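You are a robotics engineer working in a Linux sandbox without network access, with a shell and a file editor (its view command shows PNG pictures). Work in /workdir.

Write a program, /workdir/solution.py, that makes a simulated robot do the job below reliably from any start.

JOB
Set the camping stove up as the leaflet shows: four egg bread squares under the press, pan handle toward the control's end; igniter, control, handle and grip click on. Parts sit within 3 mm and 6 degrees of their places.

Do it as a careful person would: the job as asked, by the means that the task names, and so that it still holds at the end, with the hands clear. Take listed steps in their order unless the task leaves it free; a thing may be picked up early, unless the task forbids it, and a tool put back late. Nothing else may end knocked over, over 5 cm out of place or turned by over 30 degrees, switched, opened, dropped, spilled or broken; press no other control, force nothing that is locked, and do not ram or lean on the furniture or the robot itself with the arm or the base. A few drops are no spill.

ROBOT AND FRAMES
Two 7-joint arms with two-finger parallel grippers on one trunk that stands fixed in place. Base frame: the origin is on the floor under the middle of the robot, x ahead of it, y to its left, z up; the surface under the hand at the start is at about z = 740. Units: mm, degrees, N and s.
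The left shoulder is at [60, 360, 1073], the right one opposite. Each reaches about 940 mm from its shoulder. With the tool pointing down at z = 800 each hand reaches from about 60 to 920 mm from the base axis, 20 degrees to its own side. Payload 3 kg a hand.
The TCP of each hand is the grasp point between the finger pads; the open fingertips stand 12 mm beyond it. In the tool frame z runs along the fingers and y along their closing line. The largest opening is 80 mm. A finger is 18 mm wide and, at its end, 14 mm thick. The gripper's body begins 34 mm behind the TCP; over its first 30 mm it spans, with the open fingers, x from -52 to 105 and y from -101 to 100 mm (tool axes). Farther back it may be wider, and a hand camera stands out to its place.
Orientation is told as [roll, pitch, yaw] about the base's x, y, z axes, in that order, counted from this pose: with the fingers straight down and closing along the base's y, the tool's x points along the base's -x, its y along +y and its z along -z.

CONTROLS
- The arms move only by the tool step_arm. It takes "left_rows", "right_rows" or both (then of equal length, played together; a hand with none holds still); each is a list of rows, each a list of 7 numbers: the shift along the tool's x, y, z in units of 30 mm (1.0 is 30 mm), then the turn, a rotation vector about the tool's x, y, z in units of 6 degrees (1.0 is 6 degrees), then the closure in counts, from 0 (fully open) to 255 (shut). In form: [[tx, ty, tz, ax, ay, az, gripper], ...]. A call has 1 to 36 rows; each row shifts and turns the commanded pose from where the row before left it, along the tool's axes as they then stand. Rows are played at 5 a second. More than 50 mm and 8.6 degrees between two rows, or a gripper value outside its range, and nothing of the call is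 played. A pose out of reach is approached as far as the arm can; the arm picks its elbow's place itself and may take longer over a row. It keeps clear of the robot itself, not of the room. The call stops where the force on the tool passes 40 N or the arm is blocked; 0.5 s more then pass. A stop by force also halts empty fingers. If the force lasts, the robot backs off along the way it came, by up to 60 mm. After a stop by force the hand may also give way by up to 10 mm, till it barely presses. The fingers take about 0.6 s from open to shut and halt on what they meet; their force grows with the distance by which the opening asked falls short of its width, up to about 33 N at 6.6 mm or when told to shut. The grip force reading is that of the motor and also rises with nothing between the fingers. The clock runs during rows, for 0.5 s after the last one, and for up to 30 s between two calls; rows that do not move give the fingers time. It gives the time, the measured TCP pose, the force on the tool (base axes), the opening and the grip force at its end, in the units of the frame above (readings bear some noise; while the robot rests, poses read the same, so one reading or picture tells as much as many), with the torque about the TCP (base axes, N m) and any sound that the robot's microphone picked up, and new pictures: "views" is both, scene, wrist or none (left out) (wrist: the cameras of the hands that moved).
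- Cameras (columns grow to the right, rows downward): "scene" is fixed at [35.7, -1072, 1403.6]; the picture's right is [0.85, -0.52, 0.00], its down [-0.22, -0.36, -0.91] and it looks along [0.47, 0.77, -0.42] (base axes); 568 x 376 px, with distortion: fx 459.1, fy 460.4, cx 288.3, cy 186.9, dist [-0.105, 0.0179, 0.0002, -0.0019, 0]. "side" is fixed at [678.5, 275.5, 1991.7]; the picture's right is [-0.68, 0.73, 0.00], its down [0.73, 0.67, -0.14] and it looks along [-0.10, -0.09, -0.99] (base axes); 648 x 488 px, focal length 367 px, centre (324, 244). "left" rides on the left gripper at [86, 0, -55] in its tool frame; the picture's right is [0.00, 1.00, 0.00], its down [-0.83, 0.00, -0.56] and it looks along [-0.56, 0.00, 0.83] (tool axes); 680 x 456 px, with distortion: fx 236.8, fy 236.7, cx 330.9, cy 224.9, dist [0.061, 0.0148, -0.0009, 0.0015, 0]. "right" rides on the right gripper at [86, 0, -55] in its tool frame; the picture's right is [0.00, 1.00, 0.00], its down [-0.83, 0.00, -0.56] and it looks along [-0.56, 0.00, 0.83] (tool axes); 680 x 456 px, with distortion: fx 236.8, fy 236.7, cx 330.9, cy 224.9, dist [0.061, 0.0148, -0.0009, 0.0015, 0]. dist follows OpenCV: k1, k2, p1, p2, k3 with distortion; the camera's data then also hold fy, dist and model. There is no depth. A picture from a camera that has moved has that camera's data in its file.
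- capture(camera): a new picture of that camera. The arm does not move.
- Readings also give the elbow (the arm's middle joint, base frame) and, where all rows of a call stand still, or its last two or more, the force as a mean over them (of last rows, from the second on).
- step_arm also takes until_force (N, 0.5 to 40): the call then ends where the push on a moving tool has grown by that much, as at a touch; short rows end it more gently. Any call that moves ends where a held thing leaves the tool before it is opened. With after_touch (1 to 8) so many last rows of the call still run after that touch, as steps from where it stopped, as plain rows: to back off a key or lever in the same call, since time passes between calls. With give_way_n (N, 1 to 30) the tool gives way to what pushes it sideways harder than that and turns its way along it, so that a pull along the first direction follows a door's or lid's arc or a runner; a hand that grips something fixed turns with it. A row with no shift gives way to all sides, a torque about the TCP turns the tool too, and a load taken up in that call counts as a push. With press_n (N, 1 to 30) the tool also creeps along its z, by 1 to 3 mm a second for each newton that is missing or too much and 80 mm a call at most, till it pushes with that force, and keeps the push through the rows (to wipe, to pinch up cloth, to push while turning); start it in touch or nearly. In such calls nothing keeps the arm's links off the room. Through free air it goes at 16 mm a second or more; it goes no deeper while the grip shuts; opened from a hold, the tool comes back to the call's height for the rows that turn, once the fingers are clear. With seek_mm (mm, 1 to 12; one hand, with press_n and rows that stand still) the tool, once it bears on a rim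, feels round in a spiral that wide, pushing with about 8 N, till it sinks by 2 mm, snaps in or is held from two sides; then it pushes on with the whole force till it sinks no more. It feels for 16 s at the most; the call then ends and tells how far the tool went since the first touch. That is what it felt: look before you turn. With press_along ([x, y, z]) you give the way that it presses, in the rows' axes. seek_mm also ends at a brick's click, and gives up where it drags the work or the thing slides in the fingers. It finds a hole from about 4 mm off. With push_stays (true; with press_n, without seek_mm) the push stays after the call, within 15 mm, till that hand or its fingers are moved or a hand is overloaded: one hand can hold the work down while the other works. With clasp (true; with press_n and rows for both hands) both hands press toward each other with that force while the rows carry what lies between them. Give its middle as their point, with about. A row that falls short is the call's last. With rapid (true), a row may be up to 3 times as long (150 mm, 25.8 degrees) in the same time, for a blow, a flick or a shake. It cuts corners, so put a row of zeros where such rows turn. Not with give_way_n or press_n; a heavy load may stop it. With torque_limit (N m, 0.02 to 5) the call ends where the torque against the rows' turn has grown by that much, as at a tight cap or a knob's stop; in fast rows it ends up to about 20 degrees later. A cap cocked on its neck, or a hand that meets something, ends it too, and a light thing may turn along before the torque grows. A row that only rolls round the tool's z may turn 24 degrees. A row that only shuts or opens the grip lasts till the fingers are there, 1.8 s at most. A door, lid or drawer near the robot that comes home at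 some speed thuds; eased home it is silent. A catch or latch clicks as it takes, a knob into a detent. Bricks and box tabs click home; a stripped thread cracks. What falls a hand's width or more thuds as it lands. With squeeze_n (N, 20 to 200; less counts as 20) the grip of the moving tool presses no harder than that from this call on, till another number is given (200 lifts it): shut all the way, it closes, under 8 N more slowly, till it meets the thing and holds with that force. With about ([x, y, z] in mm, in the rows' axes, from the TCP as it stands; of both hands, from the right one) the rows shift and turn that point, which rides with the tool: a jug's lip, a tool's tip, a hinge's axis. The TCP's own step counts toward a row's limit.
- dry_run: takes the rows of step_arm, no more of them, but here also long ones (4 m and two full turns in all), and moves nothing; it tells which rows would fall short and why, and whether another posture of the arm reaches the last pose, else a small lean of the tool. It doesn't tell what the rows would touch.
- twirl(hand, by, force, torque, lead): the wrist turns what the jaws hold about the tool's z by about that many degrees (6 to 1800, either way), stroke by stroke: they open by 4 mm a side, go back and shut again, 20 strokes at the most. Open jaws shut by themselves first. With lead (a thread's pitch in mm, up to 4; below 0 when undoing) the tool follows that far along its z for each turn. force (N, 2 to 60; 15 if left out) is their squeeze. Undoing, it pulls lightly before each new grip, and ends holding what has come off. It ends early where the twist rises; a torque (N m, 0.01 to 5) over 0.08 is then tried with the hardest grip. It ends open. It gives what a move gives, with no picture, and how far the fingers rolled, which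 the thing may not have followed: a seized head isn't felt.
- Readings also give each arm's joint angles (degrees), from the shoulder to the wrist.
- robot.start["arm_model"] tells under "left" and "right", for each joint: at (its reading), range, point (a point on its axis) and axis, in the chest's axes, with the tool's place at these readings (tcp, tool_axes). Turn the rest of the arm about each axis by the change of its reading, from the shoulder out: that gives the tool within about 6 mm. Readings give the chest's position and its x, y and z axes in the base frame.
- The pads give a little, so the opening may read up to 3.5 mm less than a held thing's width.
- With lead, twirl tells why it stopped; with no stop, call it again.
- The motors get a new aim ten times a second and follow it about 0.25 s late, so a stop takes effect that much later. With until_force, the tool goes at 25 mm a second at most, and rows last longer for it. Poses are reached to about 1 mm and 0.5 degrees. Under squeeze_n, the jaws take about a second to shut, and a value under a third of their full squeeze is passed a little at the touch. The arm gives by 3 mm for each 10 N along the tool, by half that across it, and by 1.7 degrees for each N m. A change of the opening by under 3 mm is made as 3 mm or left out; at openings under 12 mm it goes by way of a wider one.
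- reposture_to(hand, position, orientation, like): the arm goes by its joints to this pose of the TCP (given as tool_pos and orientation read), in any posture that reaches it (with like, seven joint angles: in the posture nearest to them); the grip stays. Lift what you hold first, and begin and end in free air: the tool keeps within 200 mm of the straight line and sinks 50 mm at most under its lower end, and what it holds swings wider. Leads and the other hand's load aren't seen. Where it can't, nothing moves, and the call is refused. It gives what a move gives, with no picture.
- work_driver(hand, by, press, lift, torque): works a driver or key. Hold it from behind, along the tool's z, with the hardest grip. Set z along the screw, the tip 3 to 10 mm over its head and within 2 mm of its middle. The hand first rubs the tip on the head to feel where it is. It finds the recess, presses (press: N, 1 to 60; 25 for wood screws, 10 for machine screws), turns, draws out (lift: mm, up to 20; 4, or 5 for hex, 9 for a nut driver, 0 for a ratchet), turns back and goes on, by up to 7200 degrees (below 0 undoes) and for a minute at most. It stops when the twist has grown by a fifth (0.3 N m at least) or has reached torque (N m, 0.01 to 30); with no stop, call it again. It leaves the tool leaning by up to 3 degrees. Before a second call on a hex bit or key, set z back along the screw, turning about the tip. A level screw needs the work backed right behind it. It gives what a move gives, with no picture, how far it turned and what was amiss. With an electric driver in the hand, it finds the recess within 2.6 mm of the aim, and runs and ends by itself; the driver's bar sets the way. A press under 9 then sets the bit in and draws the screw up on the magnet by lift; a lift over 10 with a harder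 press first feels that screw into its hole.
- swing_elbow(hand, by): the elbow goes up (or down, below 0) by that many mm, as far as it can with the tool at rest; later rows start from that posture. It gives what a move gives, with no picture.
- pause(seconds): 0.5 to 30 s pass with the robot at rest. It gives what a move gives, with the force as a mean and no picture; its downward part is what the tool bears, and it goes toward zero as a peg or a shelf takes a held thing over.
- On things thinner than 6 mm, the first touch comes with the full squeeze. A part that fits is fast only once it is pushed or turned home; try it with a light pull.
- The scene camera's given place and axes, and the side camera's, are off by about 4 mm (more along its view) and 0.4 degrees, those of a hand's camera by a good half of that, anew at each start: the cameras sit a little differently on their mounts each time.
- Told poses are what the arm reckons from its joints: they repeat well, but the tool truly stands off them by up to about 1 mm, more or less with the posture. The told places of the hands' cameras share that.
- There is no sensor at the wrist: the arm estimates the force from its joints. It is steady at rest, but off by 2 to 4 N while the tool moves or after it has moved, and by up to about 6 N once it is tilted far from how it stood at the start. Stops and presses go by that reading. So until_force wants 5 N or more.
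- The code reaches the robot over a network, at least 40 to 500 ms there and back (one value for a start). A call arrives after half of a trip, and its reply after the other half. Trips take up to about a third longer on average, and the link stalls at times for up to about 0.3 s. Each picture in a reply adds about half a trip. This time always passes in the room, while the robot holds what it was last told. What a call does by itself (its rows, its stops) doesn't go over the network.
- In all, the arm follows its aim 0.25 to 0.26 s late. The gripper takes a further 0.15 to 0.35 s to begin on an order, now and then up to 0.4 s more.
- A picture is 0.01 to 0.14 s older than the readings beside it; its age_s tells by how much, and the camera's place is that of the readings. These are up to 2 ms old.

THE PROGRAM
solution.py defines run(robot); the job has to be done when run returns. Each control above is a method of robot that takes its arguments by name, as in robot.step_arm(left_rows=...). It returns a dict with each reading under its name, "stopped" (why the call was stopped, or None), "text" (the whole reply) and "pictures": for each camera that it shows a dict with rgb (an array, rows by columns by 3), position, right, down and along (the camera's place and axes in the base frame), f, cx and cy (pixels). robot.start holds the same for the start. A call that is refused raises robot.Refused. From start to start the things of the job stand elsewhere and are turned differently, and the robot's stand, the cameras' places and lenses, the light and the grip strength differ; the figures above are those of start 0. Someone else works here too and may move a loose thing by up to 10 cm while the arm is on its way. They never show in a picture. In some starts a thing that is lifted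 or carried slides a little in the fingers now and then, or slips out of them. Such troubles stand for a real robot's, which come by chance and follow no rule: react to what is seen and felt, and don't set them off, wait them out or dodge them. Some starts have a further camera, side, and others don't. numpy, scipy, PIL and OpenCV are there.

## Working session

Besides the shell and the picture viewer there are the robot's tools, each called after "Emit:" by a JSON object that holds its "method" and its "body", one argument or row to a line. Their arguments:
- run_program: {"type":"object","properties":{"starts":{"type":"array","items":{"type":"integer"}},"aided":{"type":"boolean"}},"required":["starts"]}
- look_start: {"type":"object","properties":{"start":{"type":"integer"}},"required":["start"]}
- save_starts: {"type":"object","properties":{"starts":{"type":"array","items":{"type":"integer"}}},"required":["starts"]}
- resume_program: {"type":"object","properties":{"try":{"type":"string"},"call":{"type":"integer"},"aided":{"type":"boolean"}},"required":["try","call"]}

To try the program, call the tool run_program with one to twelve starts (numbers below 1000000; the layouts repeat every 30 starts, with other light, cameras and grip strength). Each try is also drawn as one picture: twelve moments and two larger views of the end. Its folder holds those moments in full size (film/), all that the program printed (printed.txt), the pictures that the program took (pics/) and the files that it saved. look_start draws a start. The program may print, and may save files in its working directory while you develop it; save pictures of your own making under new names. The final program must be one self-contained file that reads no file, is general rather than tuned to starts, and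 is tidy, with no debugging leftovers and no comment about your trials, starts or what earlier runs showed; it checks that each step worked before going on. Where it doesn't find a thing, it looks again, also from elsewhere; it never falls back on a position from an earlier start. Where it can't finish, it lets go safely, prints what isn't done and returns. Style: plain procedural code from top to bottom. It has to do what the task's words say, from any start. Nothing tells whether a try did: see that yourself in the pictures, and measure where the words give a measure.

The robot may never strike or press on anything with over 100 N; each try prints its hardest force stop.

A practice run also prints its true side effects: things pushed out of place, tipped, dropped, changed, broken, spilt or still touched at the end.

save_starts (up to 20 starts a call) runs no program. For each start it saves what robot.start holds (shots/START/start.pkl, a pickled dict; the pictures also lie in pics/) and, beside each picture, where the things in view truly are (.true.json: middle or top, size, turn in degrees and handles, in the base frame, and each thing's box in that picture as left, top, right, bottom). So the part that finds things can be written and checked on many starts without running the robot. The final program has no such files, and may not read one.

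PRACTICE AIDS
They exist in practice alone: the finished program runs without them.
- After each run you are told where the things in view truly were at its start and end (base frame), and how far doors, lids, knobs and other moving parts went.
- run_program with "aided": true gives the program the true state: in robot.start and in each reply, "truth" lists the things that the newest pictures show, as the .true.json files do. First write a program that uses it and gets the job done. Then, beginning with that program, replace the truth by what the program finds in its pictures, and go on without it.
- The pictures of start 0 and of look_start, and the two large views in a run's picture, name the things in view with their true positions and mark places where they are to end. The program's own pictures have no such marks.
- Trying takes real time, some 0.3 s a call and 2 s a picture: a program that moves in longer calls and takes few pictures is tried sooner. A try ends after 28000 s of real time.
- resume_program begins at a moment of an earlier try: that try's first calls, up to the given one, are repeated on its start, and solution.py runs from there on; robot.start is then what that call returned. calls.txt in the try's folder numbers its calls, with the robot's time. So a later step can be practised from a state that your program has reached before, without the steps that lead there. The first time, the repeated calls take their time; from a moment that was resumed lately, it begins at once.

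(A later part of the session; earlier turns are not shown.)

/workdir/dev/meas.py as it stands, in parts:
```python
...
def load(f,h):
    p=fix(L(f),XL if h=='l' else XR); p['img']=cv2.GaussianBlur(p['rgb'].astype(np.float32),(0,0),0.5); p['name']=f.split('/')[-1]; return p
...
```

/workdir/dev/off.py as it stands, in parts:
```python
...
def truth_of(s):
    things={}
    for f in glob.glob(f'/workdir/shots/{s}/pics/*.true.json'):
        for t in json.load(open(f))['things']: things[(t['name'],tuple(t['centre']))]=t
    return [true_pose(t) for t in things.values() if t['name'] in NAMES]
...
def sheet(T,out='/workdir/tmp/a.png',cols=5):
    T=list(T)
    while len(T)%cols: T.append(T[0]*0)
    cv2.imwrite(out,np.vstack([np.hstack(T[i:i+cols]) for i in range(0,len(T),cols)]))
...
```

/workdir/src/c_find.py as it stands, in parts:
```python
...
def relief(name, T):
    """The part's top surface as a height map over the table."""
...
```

```bash
cd /workdir && cat dev/off.py dev/mont.py tmp/t4.py show_truth.py && cat runs/009_start1/solution.py | tail -70 && python3 - <<'E'
import pickle
s=pickle.load(open('shots/0/start.pkl','rb'))
print([k for k in s]); 
for h in ('left','right'):
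    print(s['arm_model'][h])
print(s['text'][:1500])
E
```

```text
# offline helpers: exec the src modules, load survey data
import glob,pickle,sys,time,json,warnings
warnings.simplefilter('ignore')
for f in sorted(glob.glob('/workdir/src/[a-z]_*.py')): exec(compile(open(f).read(),f,'exec'))
np.set_printoptions(suppress=True,precision=2,linewidth=170)
L=lambda f:pickle.load(open(f,'rb'))
NAMES={'camping stove':'stove','drip bowl':'bowl','burner base':'base','flame ring':'ring','flame cover':'cover','pot stand':'stand','griddle pan':'pan','egg bread square':'bread','bread press':'press','igniter':'igniter','gas control':'control','griddle handle':'handle','press grip':'grip'}
def true_pose(t):
    n=NAMES[t['name']]; off={'stove':(0,7,0),'pan':(16.5,0,0),'handle':(51.5,0,0)}.get(n,(0,0,0)); p=np.array(t['centre'],float)-spin(t['yaw'])@off; p[2]=t['foot_top_z'][0]
    return n,flat(*p,t['yaw'])
def truth_of(s):
    things={}
    for f in glob.glob(f'/workdir/shots/{s}/pics/*.true.json'):
        for t in json.load(open(f))['things']: things[(t['name'],tuple(t['centre']))]=t
    return [true_pose(t) for t in things.values() if t['name'] in NAMES]
def tool_of(r,h): return pose(r[h+'_tool_pos'],Rotation.from_euler('xyz',r[h+'_orientation'],degrees=True).as_matrix()@DOWN)
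def cal_start(s):
    d=L(f'/workdir/shots/{s}/start.pkl'); W['lens']={}
    for h in SIDE: calibrate(h,d['pictures'][h],tool_of(d,h),d[h+'_finger_gap'])
    return d
def old_view(f,h=None):
    p=L(f); h=p.get('hand',h); at=pose(p['position'],np.c_[p['right'],p['down'],p['along']])
    if 'tool' in p: T=pose(*p['tool'])
    else: T=at@inverse(pose(LENS,np.c_[[0,1,0],[-.82646,0,-.563],[-.563,0,.82646]]))
    v=make_view(p,h,T,p.get('gap',80)); v['name']=f.split('/')[-1][:-4]; return v
def overlay(name,T,view,size=300,others=()):
    P=visible_edges(name,T,view,others)[0]
    u=project(view,carry(T,hull(name))); u=np.clip(u,0,[680,456]); lo=u.min(0);hi=u.max(0); c=(lo+hi)/2; k=size/(max(hi-lo)*1.2+10)
    im=cv2.warpAffine((255*(view['rgb'][:,:,::-1]/255)**.7).astype(np.uint8),np.array([[k,0,size/2-k*c[0]],[0,k,size/2-k*c[1]]]),(size,size),flags=cv2.INTER_CUBIC)
    for q in project(view,P): cv2.circle(im,tuple(int(a) for a in (k*(q-c)+size/2)*16),14,(0,0,255) if kind(name)!='grip' else (0,255,0),-1,cv2.LINE_AA,4)
    return np.ascontiguousarray(im[::-1,::-1])
def sheet(T,out='/workdir/tmp/a.png',cols=5):
    T=list(T)
    while len(T)%cols: T.append(T[0]*0)
    cv2.imwrite(out,np.vstack([np.hstack(T[i:i+cols]) for i in range(0,len(T),cols)]))
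def loopfit(name,groups):
    """groups: [(T,views,span)], prints corrected (half size, z) of each edge loop"""
    keys=[(k,e) for k,s in enumerate(SHAPES[name]) for e in s['edges'] if e!='s']; nk=len(keys); x=np.zeros(2*nk+6*len(groups))
    def geo(k,e):
        s=SHAPES[name][k]; return {'t':(s['z1'],0),'b':(s['z0'],s['flare']),'i':(s['z1'],s['wall']),'u':(s['z0'],s['wall'])}[e]
    for reach in (3,2,1.5,1.5,1.5):
        pri=np.r_[np.full(2*nk,1/2**2),np.concatenate([1/np.maximum(np.array(g[2],float),1e-3)**2 for g in groups])]; H=np.diag(pri); b=-pri*x; cnt=np.zeros(nk)
        for gi,(T,views,span) in enumerate(groups):
            o=2*nk+6*gi
            for v in views:
                for n,(k,e) in enumerate(keys):
                    P,Tn=loop(SHAPES[name][k],*geo(k,e),1.5); N=np.cross(Tn,UP); eye=v['at'][:3,3]
                    ok=in_sight(v,carry(T,P))&~hidden(carry(T,P),eye,[(name,T)])
                    if ok.sum()<3: continue
                    P,Tn,N=P[ok],Tn[ok],N[ok]
                    def f(x): 
                        D=nudges(x[None,o:o+6],pose(T[:3,3])); u,nn=trace(v,(carry(T,P+x[2*n]*N+x[2*n+1]*UP),Tn@T[:3,:3].T),D); return u[0],nn[0]
                    u,nn=f(x); m,fo=nearest_edges(v,u,nn,reach); J=np.zeros((len(x),len(u)))
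                    for j in [2*n,2*n+1,*range(o,o+6)]: J[j]=((f(x+1e-3*np.eye(len(x))[j])[0]-u)*nn).sum(1)/1e-3
                    w=fo/(1+(m/(.4*reach))**2); H+=(J*w)@J.T; b+=(J*w)@m; cnt[n]+=w.sum()/len(groups)
        x+=np.linalg.solve(H,b)
    for n,(k,e) in enumerate(keys[:8]):
        z,ins=geo(k,e); print(f'   {name} solid {k} {e}: b={SHAPES[name][k]["b"]-ins+x[2*n]:.2f} z={z+x[2*n+1]:.2f} (d {x[2*n]:+.2f} {x[2*n+1]:+.2f}) n={cnt[n]:.0f}')
import sys,pickle,cv2,numpy as np
# usage: mont.py out cols scale files...
out,cols,sc=sys.argv[1],int(sys.argv[2]),float(sys.argv[3])
ims=[]
for f in sys.argv[4:]:
    im=pickle.load(open(f,'rb'))['rgb'][:,:,::-1] if f.endswith('.pkl') else cv2.imread(f)
    if im.shape[:2]==(456,680): im=im[::-1,::-1]
    im=cv2.resize(im,(int(680*sc),int(456*sc)),interpolation=cv2.INTER_CUBIC)
    cv2.putText(im,f.split('/')[-1][:-4],(5,20),0,0.6,(0,0,255),2)
    ims.append(im)
while len(ims)%cols: ims.append(ims[0]*0)
cv2.imwrite(out,np.vstack([np.hstack(ims[i:i+cols]) for i in range(0,len(ims),cols)]))
exec(open('/workdir/dev/off.py').read())
out=[]
for s in map(int,sys.argv[1:]):
    cal_start(s); TT=truth_of(s); t0=time.time()
    V=[old_view(f) for f in sorted(glob.glob(f'runs/006_start{s}/s[lr]?.pkl'))]
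    for v in V: add_tones(v)
    walls=map_walls(V); things=[]; line=f'{s}: '
    for n in SHAPES:
        got=locate(n,V,open_table(walls,things),things,COUNT[n])
        if len(got)<COUNT[n]: line+=f' **{n} MISSING**'
        for T in got:
            c=T[:3,3]+(10*T[:3,2] if n=='igniter' else 0)
            t=min([t for m,t in TT if m==n],key=lambda t:np.linalg.norm(t[:2,3]-c[:2])); d=np.linalg.norm(t[:2,3]-c[:2]); dy=wrap(heading(T[:3,0])-heading(t[:3,0]),PERIOD[n]) if PERIOD[n] else 0
            if d>2.5 or abs(dy)>3 or (n=='igniter' and tilt(T)<45): line+=f' {n} d={d:.1f} yaw={dy:.0f} tilt={tilt(T):.0f};'
            things.append((n,T))
    cl=map_clutter(V,walls,things); print(line,f'{time.time()-t0:.0f}s')
    H=np.maximum(walls,cl); im=cv2.applyColorMap(np.uint8(np.clip((H-TABLE)*2.5,0,255)),cv2.COLORMAP_JET)
    for n,T in things: im[relief(n,T)>0]=255
    out.append(im[::-1,::-1][20:-40,20:-60])
sheet(out,cols=3)
import json,sys,glob
for s in sys.argv[1:]:
    things={}
    for f in glob.glob(f'shots/{s}/pics/*.true.json'):
        for t in json.load(open(f))['things']:
            things[(t['name'],tuple(t['centre']))]=t
    print('--- start',s)
    for k,t in things.items():
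        print('  ',t['name'],t['centre'],t['size'],t['yaw'],t['tilt'],t['foot_top_z'], {k:v for k,v in t.items() if k not in ('name','centre','size','yaw','tilt','foot_top_z','box')} or '')
def rows_of(hand,poses):
    p,R=aim(hand); rows=[]
    for p1,R1 in poses:
        rows.append([*(R.T@(p1-p)/30).tolist(),*(np.degrees(Rotation.from_matrix(R.T@R1).as_rotvec())/6).tolist(),W['grip'][hand]]); p,R=p1,R1
    return rows
def play(hand,rows,**kw):
    p,R=aim(hand)
    for row in rows: p,R=p+R@np.array(row[:3])*30,R@turn(np.array(row[3:6])*6)
    W['aim'][hand]=p,R
    for i in range(0,len(rows),36):
        r=W['last']=W['robot'].step_arm(**{hand+'_rows':rows[i:i+36]},**kw)
        if r['stopped']: break
    if r['stopped'] or 'press_n' in kw or np.linalg.norm(tool(hand)[0]-p)>4: W['aim'].pop(hand)
    return r
def go(hand,*stops,pace=40,**kw):
    r=play(hand,rows_of(hand,path(hand,stops,pace)),**kw)
    if r['stopped'] and 'until_force' not in kw: print('STOP',hand,r['stopped'])
    return r
def err(hand,p,R):
    a,A=tool(hand); return np.round(a-p,1).tolist(),np.round(np.degrees(Rotation.from_matrix(A@R.T).as_rotvec()),1).tolist()
def fingers(hand,g,**kw):
    W['grip'][hand]=int(g); return play(hand,[[0,0,0,0,0,0,int(g)]],**kw)
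def snap(h,name):
    r=W['robot'].capture(camera=h); pic=dict(r['pictures'][h])
    if h in SIDE: pic['tool']=tool(h); pic['gap']=W['last'][h+'_finger_gap']; pic['hand']=h
    pic['other']={k:tool(k) for k in SIDE}
    pic['truth']=r.get('truth'); pickle.dump(pic,open(name+'.pkl','wb')); return pic
def st(h):
    r=W['last']; return f"t={r['t']} p={r[h+'_tool_pos']} o={r[h+'_orientation']} F={r[h+'_force']} T={r[h+'_wrist_torque']} gap={r[h+'_finger_gap']} gf={r[h+'_grasp_force']} stop={str(r['stopped'])[:90]} "+' '.join(f'{k}={v}' for k,v in r.items() if not k.startswith(('left_','right_','chest','left joints','right joints')) and k not in('t','text','truth','pictures','stopped','arm_model','stops so far') and not k.startswith('stopped'))

def pause(t=0.5): W['last']=W['robot'].pause(seconds=t); return W['last']
def viewpose(t,d,R,off=0.12):
    c=np.array(t,float)-d*(R@[-0.563,0,0.826])+off*d*(R@[-0.826,0,-0.563]); return c-R@CAM,R
def rise(h,z=930):
    p,R=aim(h); return (np.array([p[0],p[1],max(z,p[2])]),R)
def logto():
    import sys; sys.stdout=open('log.txt','w',buffering=1)
def truth(name=None,cam='scene'):
    T=W['robot'].capture(camera=cam)['truth']
    if isinstance(T,dict): T=T['things']
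    return [t for t in T if name is None or name in t['name']]
def tr(name,cam='scene'):
    for t in truth(name,cam): print('  TRUTH',t['name'],t['centre'],'yaw',t['yaw'],'tilt',t['tilt'],t['foot_top_z'])
def gapto(h,gap,**kw): return fingers(h,round(255*(1-gap/80)),**kw)
def P(*a): return np.array(a,float)
def shift(h,d,pace=40,**kw):
    p,R=aim(h); return go(h,(p+np.array(d,float),R),pace=pace,**kw)
def still(h,n=3,**kw): return play(h,[[0,0,0,0,0,0,W['grip'][h]]]*n,**kw)
def run(robot):
    logto(); begin(robot); h='right'
    syaw=-90; S=P(641,-40,0)-spin(syaw)@[0,7,0]
    at=lambda x,y,z:S+spin(syaw)@[x,y,0]+[0,0,z]
    c=P(450,-25,753.5); R=attitude(-151+360)
    gapto(h,40); go(h,rise(h,900),(c+[0,0,120],R),(c+[0,0,30],R)); go(h,(c,R),pace=8); fingers(h,255); print(st(h)); snap(h,'i0')
    psi=130; t=at(75,30,798+13.5); R=attitude(psi)
    go(h,rise(h,900),(t+[0,0,80],R),(t+[0,0,8],R)); go(h,(t-[0,0,4],R),pace=2,until_force=5); print(st(h)); gapto(h,34); print(st(h)); tr('igniter',h)
    shift(h,[0,0,50]); pause(2); tr('igniter',h); snap(h,'i1')
    g=truth('igniter',h)[0]; c=P(*g['centre']); d=spin(psi)@[1,0,0]
    R=attitude(psi,42); pad=c+2*d; pad[2]=798+13.6; t=pad-3*R[:,2]
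    go(h,(t+[0,0,60],R),(t+[0,0,20],R)); go(h,(t,R),pace=5,until_force=8); print(st(h)); snap(h,'i2'); fingers(h,255); print(st(h)); tr('igniter',h); snap(h,'i3')
    R2=attitude(psi,-48); foot=R.T@(c-12*d-t); t2=at(75,30,798)-R2@foot
    go(h,(t+[0,0,60],R),(t2+[0,0,60],R2),(t2+[0,0,8],R2)); print(st(h)); tr('igniter',h)
    go(h,(t2-[0,0,4],R2),pace=2,until_force=5); print(st(h),t2); tr('igniter',h); snap(h,'i4'); snap('scene','i5'); gapto(h,34); shift(h,[0,0,50]); tr('igniter',h)
    g=truth('igniter',h)[0]; c=P(*g['centre']); c[2]=798+14.5; R=attitude(60)
    go(h,(c+[0,0,60],R),(c+[0,0,30],R)); snap(h,'i6'); go(h,(c,R),pace=8); fingers(h,255); print(st(h)); snap(h,'i7'); tr('igniter',h)
    t=at(-30,-40,802+14.5)
    go(h,rise(h,860),(t+[0,0,50],R),(t+[0,0,18],R)); pause(); print(st(h),t); snap(h,'i8')
    r=go(h,(t-[0,0,2],R),pace=3,until_force=8); print(st(h)); tr('igniter',h)
    r=still(h,5,press_n=25); print(st(h)); tr('igniter',h)
    gapto(h,34); shift(h,[0,0,60]); snap(h,'i9'); tr('igniter',h); tr('stove',h)
['stopped', 'text', 't', 'left_tool_pos', 'left_orientation', 'left_force', 'left_wrist_torque', 'left_finger_gap', 'left_grasp_force', 'left_joint angles', 'left_elbow', 'right_tool_pos', 'right_orientation', 'right_force', 'right_wrist_torque', 'right_finger_gap', 'right_grasp_force', 'right_joint angles', 'right_elbow', 'chest position', 'chest axes', 'pictures', 'arm_model']
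{'at': [9.29, 15.41, 5.68, 102.51, -1.7, 62.11, 15.55], 'range': [[-164.0, 164.0], [-99.0, 99.0], [-164.0, 164.0], [6.0, 174.0], [-164.0, 164.0], [-33.0, 179.0], [-209.0, 119.0]], 'point': [[60.0, 360.0, 0.0], [60.0, 360.0, 0.0], [142.9, 346.5, 304.6], [219.7, 325.6, 282.8], [584.5, 226.6, 176.4], [584.5, 226.6, 176.4], [669.4, 202.9, 69.5]], 'axis': [[0.0, 0.0, -1.0], [0.1614, 0.9869, 0.0], [-0.2622, 0.0429, -0.9641], [0.2547, 0.9667, -0.0263], [-0.8519, 0.2372, 0.4669], [0.2682, 0.9634, -0.0001], [-0.001, 0.0003, 1.0]], 'slides': [False, False, False, False, False, False, False], 'tcp': [669.5, 202.9, -30.5], 'tool_axes': [[-1.0, 0.0001, -0.001], [0.0001, 1.0, -0.0003], [0.001, -0.0003, -1.0]]}
{'at': [12.24, -9.32, 5.7, 137.18, 1.14, 52.19, 17.14], 'range': [[-164.0, 164.0], [-99.0, 99.0], [-164.0, 164.0], [6.0, 174.0], [-164.0, 164.0], [-33.0, 179.0], [-209.0, 119.0]], 'point': [[60.0, -360.0, 0.0], [60.0, -360.0, 0.0], [10.0, -370.9, 311.8], [87.4, -345.7, 325.1], [424.9, -239.8, 154.4], [424.9, -239.8, 154.4], [508.8, -213.9, 47.2]], 'axis': [[0.0, 0.0, 1.0], [-0.212, 0.9773, 0.0], [-0.1583, -0.0343, 0.9868], [-0.3067, 0.9517, -0.0161], [0.7541, 0.2327, -0.6142], [-0.2951, 0.9555, -0.0003], [-0.0013, -0.0008, -1.0]], 'slides': [False, False, False, False, False, False, False], 'tcp': [508.7, -214.0, -52.8], 'tool_axes': [[-1.0, -0.0004, 0.0013], [-0.0004, 1.0, -0.0008], [-0.0013, -0.0008, -1.0]]}
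t: 0.0
left_tool_pos: [669.4, 202.8, 1042.7]
left_orientation: [0.0, -0.1, 0.0]
left_force: [0.0, 0.0, 0.0]
left_wrist_torque: [0.0, 0.0, 0.0]
left_finger_gap: 79.9
left_grasp_force: 0.1
left_joint angles: [9.3, 15.4, 5.7, 102.5, -1.7, 62.1, 15.6]
left_elbow: [220.0, 326.0, 1355.8]
right_tool_pos: [508.7, -213.8, 1020.1]
right_orientation: [0.0, 0.1, 0.0]
right_force: [0.0, 0.0, 0.0]
right_wrist_torque: [0.0, 0.0, 0.0]
right_finger_gap: 79.9
right_grasp_force: 0.1
right_joint angles: [12.2, -9.3, 5.7, 137.2, 1.1, 52.2, 17.1]
right_elbow: [86.9, -346.2, 1398.0]
chest position: [0.0, -0.1, 1073.1]
chest axes: [[1.0, 0.0, 0.0], [0.0, 1.0, 0.0], [0.0, 0.0, 1.0]]
```

```bash
cd /workdir && for n in 0 1 2 3; do python3 show_truth.py $n; done; tail -60 runs/013_start1/solution.py; ls runs/013_start1 runs/015_start1; cat runs/015_start1/log.txt | head -50
```

```text
--- start 0
   camping stove [602.0, 65.0, 778.0] [240.0, 194.0, 76.0] 179.0 0 [740.0, 816.0] 
   drip bowl [574.0, 537.0, 747.0] [160.0, 160.0, 15.0] -92.0 0 [740.0, 755.0] 
   burner base [627.0, -206.0, 751.0] [54.0, 54.0, 23.0] 85.0 0 [740.0, 763.0] 
   flame ring [591.0, -105.0, 745.0] [56.0, 56.0, 11.0] -22.0 0 [740.0, 751.0] 
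   flame cover [770.0, -264.0, 747.0] [56.0, 56.0, 14.0] 65.0 0 [740.0, 754.0] 
   pot stand [854.0, 519.0, 763.0] [147.0, 147.0, 47.0] -160.0 0 [740.0, 787.0] 
   griddle pan [508.0, 315.0, 756.0] [193.0, 160.0, 33.0] 10.0 0 [740.0, 773.0] 
   egg bread square [706.0, 320.0, 749.0] [49.0, 49.0, 18.0] -178.0 0 [740.0, 758.0] 
   egg bread square [773.0, 121.0, 749.0] [49.0, 49.0, 18.0] -127.0 0 [740.0, 758.0] 
   egg bread square [778.0, 25.0, 749.0] [49.0, 49.0, 18.0] -80.0 0 [740.0, 758.0] 
   egg bread square [752.0, -153.0, 749.0] [49.0, 49.0, 18.0] -91.0 0 [740.0, 758.0] 
   bread press [911.0, 309.0, 757.0] [132.0, 132.0, 34.0] -170.0 0 [740.0, 774.0] 
   igniter [389.0, -196.0, 747.0] [14.0, 14.0, 24.0] -2.0 90 [740.0, 754.0] 
   gas control [773.0, -58.0, 750.0] [34.0, 34.0, 20.0] -67.0 0 [740.0, 760.0] 
   griddle handle [441.0, -125.0, 748.0] [127.0, 24.0, 17.0] 91.0 0 [740.0, 757.0] 
   press grip [934.0, -266.0, 753.0] [34.0, 34.0, 26.0] -136.0 0 [740.0, 766.0] 
--- start 1
   camping stove [641.0, -40.0, 778.0] [240.0, 194.0, 76.0] -90.0 0 [740.0, 816.0] 
   drip bowl [463.0, 401.0, 747.0] [160.0, 160.0, 15.0] 14.0 0 [740.0, 755.0] 
   burner base [546.0, -285.0, 751.0] [54.0, 54.0, 23.0] -77.0 0 [740.0, 763.0] 
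   flame ring [390.0, -220.0, 745.0] [56.0, 56.0, 11.0] -130.0 0 [740.0, 751.0] 
   flame cover [786.0, -394.0, 747.0] [56.0, 56.0, 14.0] 81.0 0 [740.0, 754.0] 
   pot stand [894.0, 412.0, 763.0] [147.0, 147.0, 47.0] -130.0 0 [740.0, 787.0] 
   griddle pan [618.0, 193.0, 756.0] [193.0, 160.0, 33.0] 4.0 0 [740.0, 773.0] 
   egg bread square [787.0, 62.0, 749.0] [49.0, 49.0, 18.0] -87.0 0 [740.0, 758.0] 
   egg bread square [790.0, -33.0, 749.0] [49.0, 49.0, 18.0] 45.0 0 [740.0, 758.0] 
   egg bread square [632.0, -304.0, 749.0] [49.0, 49.0, 18.0] -89.0 0 [740.0, 758.0] 
   egg bread square [713.0, -289.0, 749.0] [49.0, 49.0, 18.0] -84.0 0 [740.0, 758.0] 
   bread press [823.0, 204.0, 757.0] [132.0, 132.0, 34.0] -91.0 0 [740.0, 774.0] 
   igniter [450.0, -25.0, 747.0] [14.0, 14.0, 24.0] -151.0 90 [740.0, 754.0] 
   gas control [407.0, -119.0, 750.0] [34.0, 34.0, 20.0] 45.0 0 [740.0, 760.0] 
   griddle handle [666.0, -201.0, 748.0] [127.0, 24.0, 17.0] 7.0 0 [740.0, 757.0] 
   press grip [712.0, -387.0, 753.0] [34.0, 34.0, 26.0] 111.0 0 [740.0, 766.0] 
--- start 2
   camping stove [628.0, 64.0, 778.0] [240.0, 194.0, 76.0] -97.0 0 [740.0, 816.0] 
   drip bowl [497.0, 525.0, 747.0] [160.0, 160.0, 15.0] 179.0 0 [740.0, 755.0] 
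   burner base [472.0, -188.0, 751.0] [54.0, 54.0, 23.0] -107.0 0 [740.0, 763.0] 
   flame ring [711.0, -296.0, 745.0] [56.0, 56.0, 11.0] -79.0 0 [740.0, 751.0] 
   flame cover [722.0, -201.0, 747.0] [56.0, 56.0, 14.0] -95.0 0 [740.0, 754.0] 
   pot stand [858.0, 495.0, 763.0] [147.0, 147.0, 47.0] -99.0 0 [740.0, 787.0] 
   griddle pan [577.0, 318.0, 756.0] [193.0, 160.0, 33.0] -177.0 0 [740.0, 773.0] 
   egg bread square [806.0, 148.0, 749.0] [49.0, 49.0, 18.0] -83.0 0 [740.0, 758.0] 
   egg bread square [805.0, -67.0, 749.0] [49.0, 49.0, 18.0] 74.0 0 [740.0, 758.0] 
   egg bread square [794.0, 55.0, 749.0] [49.0, 49.0, 18.0] -88.0 0 [740.0, 758.0] 
   egg bread square [606.0, -179.0, 749.0] [49.0, 49.0, 18.0] 13.0 0 [740.0, 758.0] 
   bread press [817.0, 313.0, 757.0] [132.0, 132.0, 34.0] -85.0 0 [740.0, 774.0] 
   igniter [741.0, -114.0, 747.0] [14.0, 14.0, 24.0] 61.0 90 [740.0, 754.0] 
   gas control [933.0, -282.0, 750.0] [34.0, 34.0, 20.0] -36.0 0 [740.0, 760.0] 
   griddle handle [438.0, 117.0, 748.0] [127.0, 24.0, 17.0] 89.0 0 [740.0, 757.0] 
   press grip [791.0, -233.0, 753.0] [34.0, 34.0, 26.0] 93.0 0 [740.0, 766.0] 
--- start 3
   camping stove [652.0, 58.0, 778.0] [240.0, 194.0, 76.0] -90.0 0 [740.0, 816.0] 
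   drip bowl [635.0, 526.0, 747.0] [160.0, 160.0, 15.0] -99.0 0 [740.0, 755.0] 
   burner base [552.0, -148.0, 751.0] [54.0, 54.0, 23.0] -51.0 0 [740.0, 763.0] 
   flame ring [451.0, -23.0, 745.0] [56.0, 56.0, 11.0] -36.0 0 [740.0, 751.0] 
   flame cover [761.0, -190.0, 747.0] [56.0, 56.0, 14.0] -98.0 0 [740.0, 754.0] 
   pot stand [839.0, 508.0, 763.0] [147.0, 147.0, 47.0] -90.0 0 [740.0, 787.0] 
   griddle pan [565.0, 311.0, 756.0] [193.0, 160.0, 33.0] 168.0 0 [740.0, 773.0] 
   egg bread square [802.0, 175.0, 749.0] [49.0, 49.0, 18.0] -84.0 0 [740.0, 758.0] 
   egg bread square [795.0, 94.0, 749.0] [49.0, 49.0, 18.0] -83.0 0 [740.0, 758.0] 
   egg bread square [802.0, 19.0, 749.0] [49.0, 49.0, 18.0] -87.0 0 [740.0, 758.0] 
   egg bread square [800.0, -113.0, 749.0] [49.0, 49.0, 18.0] -99.0 0 [740.0, 758.0] 
   bread press [792.0, 320.0, 757.0] [132.0, 132.0, 34.0] 75.0 0 [740.0, 774.0] 
   igniter [450.0, -232.0, 747.0] [14.0, 14.0, 24.0] 119.0 90 [740.0, 754.0] 
   gas control [786.0, -309.0, 750.0] [34.0, 34.0, 20.0] 123.0 0 [740.0, 760.0] 
   griddle handle [696.0, -241.0, 748.0] [127.0, 24.0, 17.0] 93.0 0 [740.0, 757.0] 
   press grip [892.0, -299.0, 753.0] [34.0, 34.0, 26.0] -9.0 0 [740.0, 766.0] 
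    a,A=tool(hand); return np.round(a-p,1).tolist(),np.round(np.degrees(Rotation.from_matrix(A@R.T).as_rotvec()),1).tolist()
def fingers(hand,g,**kw):
    W['grip'][hand]=int(g); return play(hand,[[0,0,0,0,0,0,int(g)]],**kw)
def snap(h,name):
    r=W['robot'].capture(camera=h); pic=dict(r['pictures'][h])
    if h in SIDE: pic['tool']=tool(h); pic['gap']=W['last'][h+'_finger_gap']; pic['hand']=h
    pic['other']={k:tool(k) for k in SIDE}
    pic['truth']=r.get('truth'); pickle.dump(pic,open(name+'.pkl','wb')); return pic
def st(h):
    r=W['last']; return f"t={r['t']} p={r[h+'_tool_pos']} o={r[h+'_orientation']} F={r[h+'_force']} T={r[h+'_wrist_torque']} gap={r[h+'_finger_gap']} gf={r[h+'_grasp_force']} stop={str(r['stopped'])[:90]} "+' '.join(f'{k}={v}' for k,v in r.items() if not k.startswith(('left_','right_','chest','left joints','right joints')) and k not in('t','text','truth','pictures','stopped','arm_model','stops so far') and not k.startswith('stopped'))

def pause(t=0.5): W['last']=W['robot'].pause(seconds=t); return W['last']
def viewpose(t,d,R,off=0.12):
    c=np.array(t,float)-d*(R@[-0.563,0,0.826])+off*d*(R@[-0.826,0,-0.563]); return c-R@CAM,R
def rise(h,z=930):
    p,R=aim(h); return (np.array([p[0],p[1],max(z,p[2])]),R)
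def logto():
    import sys; sys.stdout=open('log.txt','w',buffering=1)
def truth(name=None,cam='scene'):
    T=W['robot'].capture(camera=cam)['truth']
    if isinstance(T,dict): T=T['things']
    return [t for t in T if name is None or name in t['name']]
def tr(name,cam='scene'):
    for t in truth(name,cam): print('  TRUTH',t['name'],t['centre'],'yaw',t['yaw'],'tilt',t['tilt'],t['foot_top_z'])
def gapto(h,gap,**kw): return fingers(h,round(255*(1-gap/80)),**kw)
def P(*a): return np.array(a,float)
def shift(h,d,pace=40,**kw):
    p,R=aim(h); return go(h,(p+np.array(d,float),R),pace=pace,**kw)
def still(h,n=3,**kw): return play(h,[[0,0,0,0,0,0,W['grip'][h]]]*n,**kw)
def run(robot):
    logto(); begin(robot)
    h='left'; go(h,rise(h,990),(P(450,380,1000),attitude(0)))
    h='right'; R=attitude(7,0,12); H=P(666,-201,0)-spin(7)@[51.5,0,0]; c=H+spin(7)@[75,0,0]+[0,0,740+12]-9*R[:,2]
    gapto(h,40); go(h,(c-200*R[:,2],R),(c-40*R[:,2],R)); go(h,(c,R),pace=5,until_force=6); fingers(h,255); print(st(h))
    shift(h,[0,-30,60],pace=15)
    R=attitude(-45,0,0); t=P(480,-330,760)
    go(h,(t+[0,0,100],R),(t+[0,0,18],R)); go(h,(t-[0,0,5],R),pace=3,until_force=5); gapto(h,44); shift(h,[0,0,80]); tr('handle',h)
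    g=truth('handle',h)[0]; c=P(*g['centre'][:2],740+14)-spin(g['yaw'])@[51.5,0,0]; R=attitude(g['yaw']+180)
    go(h,(c+[0,0,80],R),(c+[0,0,25],R)); go(h,(c,R),pace=5,until_force=6); fingers(h,255); print(st(h)); tr('handle',h); snap(h,'h2')
    go(h,rise(h,950))
    g=truth('pan','scene')[0]; yaw=g['yaw']; M=P(*g['centre'][:2],0)-spin(yaw)@[16.5,0,0]; peg=M+spin(yaw)@[100,0,0]
    k='left'; R=attitude(yaw); t=M+spin(yaw)@[-45,0,0]+[0,0,848+4+12]; gapto(k,24)
    go(k,(t+[0,0,120],R),(t+[0,0,15],R)); go(k,(t-[0,0,5],R),pace=3,until_force=5); still(k,5,press_n=18,push_stays=True); tr('pan',k)
    R=attitude(yaw+180); t=peg+[0,0,848+23.5+14]
    go(h,(t+[0,0,70],R),(t+[0,0,18],R)); pause(); print(st(h)); tr('handle',h); snap(h,'h3')
    go(h,(t-[0,0,3],R),pace=2,until_force=6); print(st(h),t); tr('handle',h); tr('pan',h)
    still(h,5,press_n=25); print(st(h)); tr('handle',h); tr('pan',h)
    gapto(h,44); shift(h,[0,0,70]); shift(k,[0,0,70]); snap(k,'h7'); tr('handle',k); tr('pan',k)
    go(k,rise(k,990),(P(450,380,1000),attitude(0)))
    g=truth('pan','scene')[0]; yaw=g['yaw']; M=P(*g['centre'][:2],0)-spin(yaw)@[16.5,0,0]
    for i,(c,psi,gap,sx,sy) in enumerate([(P(632,-304,0),1,47.5,1,1),(P(713,-289,0),6,46,1,-1),(P(790,-33,0),45,44,-1,1),(P(787,62,0),93,0,-1,-1)]):
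        R=attitude(psi); c[2]=740+12+(5 if i<2 else 11.5); dz=c[2]-740; gapto(h,62)
        if i>=2: break
        go(h,rise(h,960),(c+[0,0,220],R),(c+[0,0,25],R)); go(h,(c,R),pace=5,until_force=6); print(st(h)); gapto(h,gap); print(st(h)); pause(); print(st(h)); snap(h,f'b{i}')
        R=attitude(yaw+180); t=M+spin(yaw)@[sx*37.7,sy*33,0]+[0,0,852+dz]
        go(h,rise(h,950),(t+[0,0,70],R),(t+[0,0,28],R)); pause(); print(st(h)); tr('egg',h); snap(h,f'c{i}')
        go(h,(t-[0,0,1],R),pace=3,until_force=5); print(st(h),t); gapto(h,53); shift(h,[0,0,30],pace=10); tr('egg',h); gapto(h,80)
        u=spin(yaw)@[0,sy,0]; t=M+spin(yaw)@[sx*37.7,0,0]+[0,0,852+12+7]
        go(h,(t+u*46+[0,0,30],R),(t+u*46,R),(t+u*53.3,R),(t+u*53.3,R),(t+u*53.3,R),(t+u*50,R),(t+u*50+[0,0,50],R),pace=4); tr('egg',h); tr('pan',h); snap(h,f'd{i}')
    c=P(786,-394,0)
runs/013_start1:
b0.pkl
b1.pkl
c0.pkl
c1.pkl
calls.txt
d0.pkl
d1.pkl
film
film.png
h2.pkl
h3.pkl
h7.pkl
log.txt
pics
printed.txt
solution.py

runs/015_start1:
calls.txt
film
film.png
log.txt
n00.pkl
n01.pkl
n02.pkl
n03.pkl
n04.pkl
n05.pkl
n06.pkl
n07.pkl
n08.pkl
n09.pkl
n10.pkl
n11.pkl
n12.pkl
n13.pkl
n14.pkl
n15.pkl
n16.pkl
n17.pkl
n18.pkl
n19.pkl
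pics
printed.txt
solution.py
```

View /workdir/start0/pics/000_scene.png

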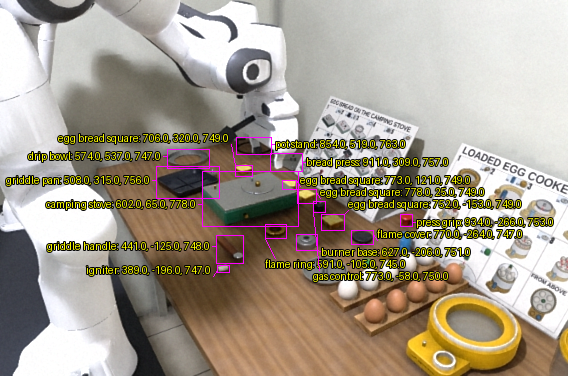

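```bash
cd /workdir && cat > tmp/lay.py <<'E'
exec(open('/workdir/dev/off.py').read())
out=[]
for s in map(int,sys.argv[1:]):
    TT=truth_of(s); im=np.full(MAP.shape[:2]+(3,),60,np.uint8)
    for n,T in TT:
        r=relief(n,T); im[r>0]={'stove':(0,160,0),'bread':(0,220,255),'grip':(0,0,255),'handle':(0,90,200),'control':(255,0,255),'igniter':(255,255,0)}.get(n,(230,230,230))
    for sy in (-360,360): cv2.circle(im,(int((sy+800)/CELL),int((60-150)/CELL)),int(800/CELL),(255,128,0),1)
    cv2.line(im,(0,int((853-150)/CELL)),(640,int((853-150)/CELL)),(128,128,128),1)
    im=np.ascontiguousarray(im[::-1,::-1][50:-70,40:-110]); cv2.putText(im,str(s),(5,20),0,.7,(0,255,255),2)
    out.append(cv2.resize(im,None,fx=.75,fy=.75,interpolation=cv2.INTER_AREA))
    print(s,len(TT),[(n,T[:2,3].round().tolist()) for n,T in TT if T[0,3]>845 and n not in('stand','press')])
sheet(out,cols=4)
E
python3 tmp/lay.py $(seq 0 19)
```

```text
0 16 [('grip', [934.0, -266.0])]
1 16 []
2 16 [('control', [933.0, -282.0])]
3 16 [('grip', [892.0, -299.0])]
4 16 [('cover', [935.0, -267.0])]
5 16 [('cover', [861.0, -281.0]), ('control', [865.0, -199.0])]
6 16 []
7 16 [('grip', [866.0, -406.0])]
8 16 []
9 16 []
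10 16 [('handle', [922.0, -252.0])]
11 16 [('control', [865.0, -273.0])]
12 16 []
13 16 []
14 16 []
15 16 []
16 16 []
17 16 [('igniter', [878.0, -203.0])]
18 16 []
19 16 [('ring', [865.0, -268.0])]
```

View /workdir/tmp/a.png

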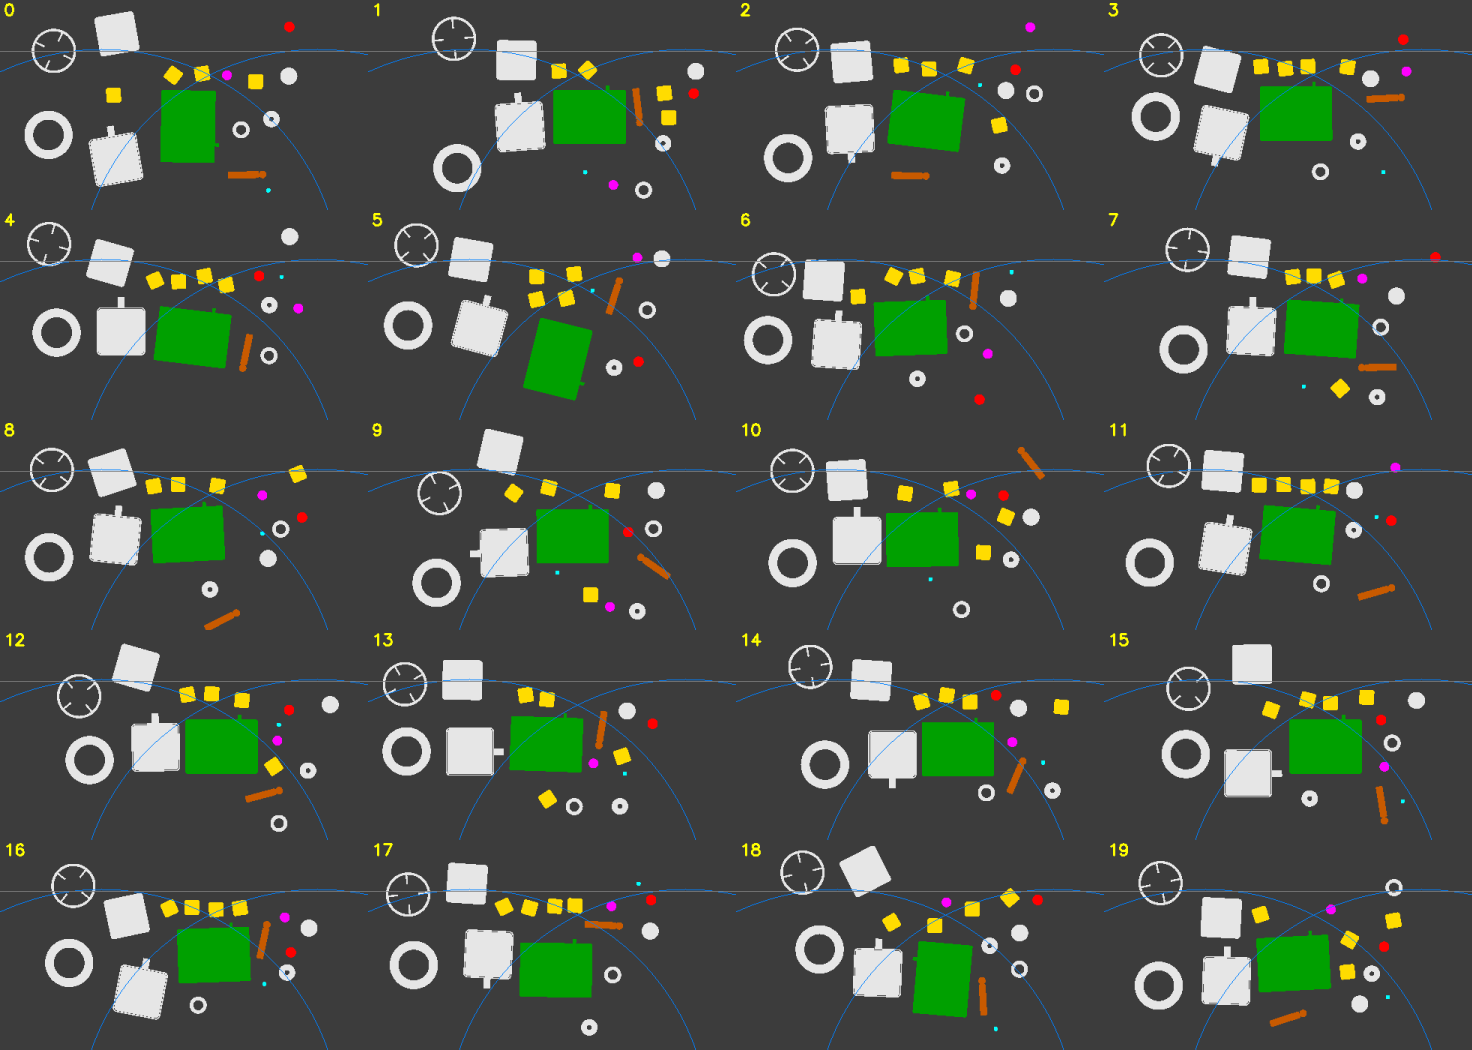

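```bash
cd /workdir
ls runs/003_start0 runs/005_start0 | tr '\n' ' '; python3 - <<'E'
import pickle
for s in range(20):
    d=pickle.load(open(f'/workdir/shots/{s}/start.pkl','rb')); print(s,d['left_tool_pos'],d['left_orientation'],d['right_tool_pos'],d['right_orientation'],d['chest position'])
E
python3 dev/mont.py tmp/a.png 2 0.9 runs/013_start1/h7.pkl runs/013_start1/d1.pkl runs/013_start1/h3.pkl runs/013_start1/c1.pkl
```

```text
runs/003_start0: base_a.pkl base_b.pkl bowl_a.pkl bowl_b.pkl bowl_c.pkl bread_a.pkl calls.txt control_a.pkl control_b.pkl cover_a.pkl cover_b.pkl film film.png handle_a.pkl handle_b.pkl igniter_a.pkl igniter_b.pkl leafA.pkl leafB.pkl pan_a.pkl pan_b.pkl pan_c.pkl pics press_a.pkl press_b.pkl press_c.pkl printed.txt ring_a.pkl ring_b.pkl solution.py stand_a.pkl stand_b.pkl stand_c.pkl stove_a.pkl stove_b.pkl stove_c.pkl stove_d.pkl stove_e.pkl stove_f.pkl tab_a.pkl tab_b.pkl  runs/005_start0: cal_left10.pkl cal_left11.pkl cal_left12.pkl cal_left6.pkl cal_left7.pkl cal_left8.pkl cal_left9.pkl cal_right0.pkl cal_right1.pkl cal_right2.pkl cal_right3.pkl cal_right4.pkl cal_right5.pkl calls.txt film film.png held_base.pkl held_cover.pkl held_handle.pkl held_igniter.pkl held_ring.pkl log.txt pics printed.txt show_base.pkl show_cover.pkl show_handle.pkl show_igniter.pkl show_ring.pkl solution.py under_base.pkl under_cover.pkl under_handle.pkl under_igniter.pkl under_ring.pkl 0 [669.4, 202.8, 1042.7] [0.0, -0.1, 0.0] [508.7, -213.8, 1020.1] [0.0, 0.1, 0.0] [0.0, -0.1, 1073.1]
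1 [406.7, 55.6, 1082.9] [0.0, 0.1, 0.2] [475.9, -325.0, 1027.9] [0.0, 0.0, 0.1] [0.1, -0.0, 1073.1]
2 [558.0, 238.3, 1036.4] [0.0, 0.1, 0.1] [634.2, -264.6, 1006.1] [0.0, 0.0, 0.0] [0.1, -0.1, 1072.9]
3 [644.3, 240.1, 1026.0] [-0.1, 0.0, 0.0] [619.6, -300.6, 1074.9] [0.0, 0.0, 0.1] [-0.1, -0.1, 1073.0]
4 [511.0, 249.4, 1032.2] [0.0, 0.0, 0.0] [600.5, -290.4, 1015.3] [0.0, 0.0, 0.0] [0.1, 0.2, 1072.9]
5 [518.0, 252.7, 1059.5] [0.0, 0.0, 0.1] [603.3, -316.2, 1098.9] [0.0, 0.0, 0.0] [-0.1, 0.1, 1073.0]
6 [513.7, 219.3, 1021.3] [0.0, 0.0, 0.0] [489.9, -183.5, 1105.4] [0.0, 0.0, 0.0] [-0.0, 0.2, 1073.0]
7 [600.7, 112.6, 1085.1] [0.0, 0.0, 0.0] [477.5, -218.4, 1064.4] [0.0, 0.0, 0.1] [-0.1, 0.1, 1073.1]
8 [543.1, 145.2, 1096.7] [0.0, 0.0, 0.0] [587.2, -282.1, 1091.3] [0.1, 0.0, 0.0] [0.1, 0.1, 1073.0]
9 [531.5, 251.4, 1004.2] [0.1, -0.1, 0.0] [611.3, -223.9, 1085.8] [0.0, 0.0, 0.0] [0.2, 0.1, 1073.0]
10 [547.1, 178.0, 1079.2] [0.0, 0.0, 0.0] [617.6, -278.7, 1088.9] [0.0, 0.0, 0.0] [-0.1, -0.0, 1072.9]
11 [484.6, 200.0, 1065.3] [0.0, 0.0, 0.0] [530.2, -228.7, 1059.1] [0.0, 0.0, 0.0] [0.0, -0.1, 1073.2]
12 [530.4, 106.8, 1093.8] [0.1, 0.0, 0.0] [443.4, -267.4, 1068.7] [0.0, 0.0, 0.1] [0.1, -0.0, 1073.0]
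13 [491.0, 288.0, 1047.8] [0.0, 0.0, 0.0] [573.5, -193.5, 1079.1] [0.0, 0.0, 0.1] [0.1, -0.1, 1072.9]
14 [625.7, 198.2, 1092.6] [0.0, 0.0, 0.1] [463.2, -262.4, 1070.8] [0.0, 0.0, 0.0] [-0.0, 0.1, 1073.2]
15 [678.1, 145.0, 1009.3] [0.0, 0.0, 0.0] [549.3, -310.1, 1113.2] [0.0, -0.1, -0.1] [0.0, 0.0, 1073.0]
16 [473.3, 224.4, 1060.9] [0.0, 0.0, 0.1] [598.6, -357.7, 1042.5] [0.0, 0.1, 0.0] [0.0, -0.1, 1073.0]
17 [508.9, 214.0, 1089.5] [0.0, 0.0, 0.0] [489.3, -265.1, 1040.4] [0.0, 0.1, 0.0] [0.1, 0.0, 1073.0]
18 [576.3, 140.7, 1113.6] [0.0, 0.0, 0.0] [577.0, -379.1, 1058.0] [0.0, 0.0, 0.0] [-0.0, 0.1, 1073.0]
19 [581.9, 162.7, 1019.3] [0.0, 0.0, 0.0] [604.2, -344.8, 1100.3] [0.0, -0.1, 0.0] [0.2, -0.0, 1072.9]
```

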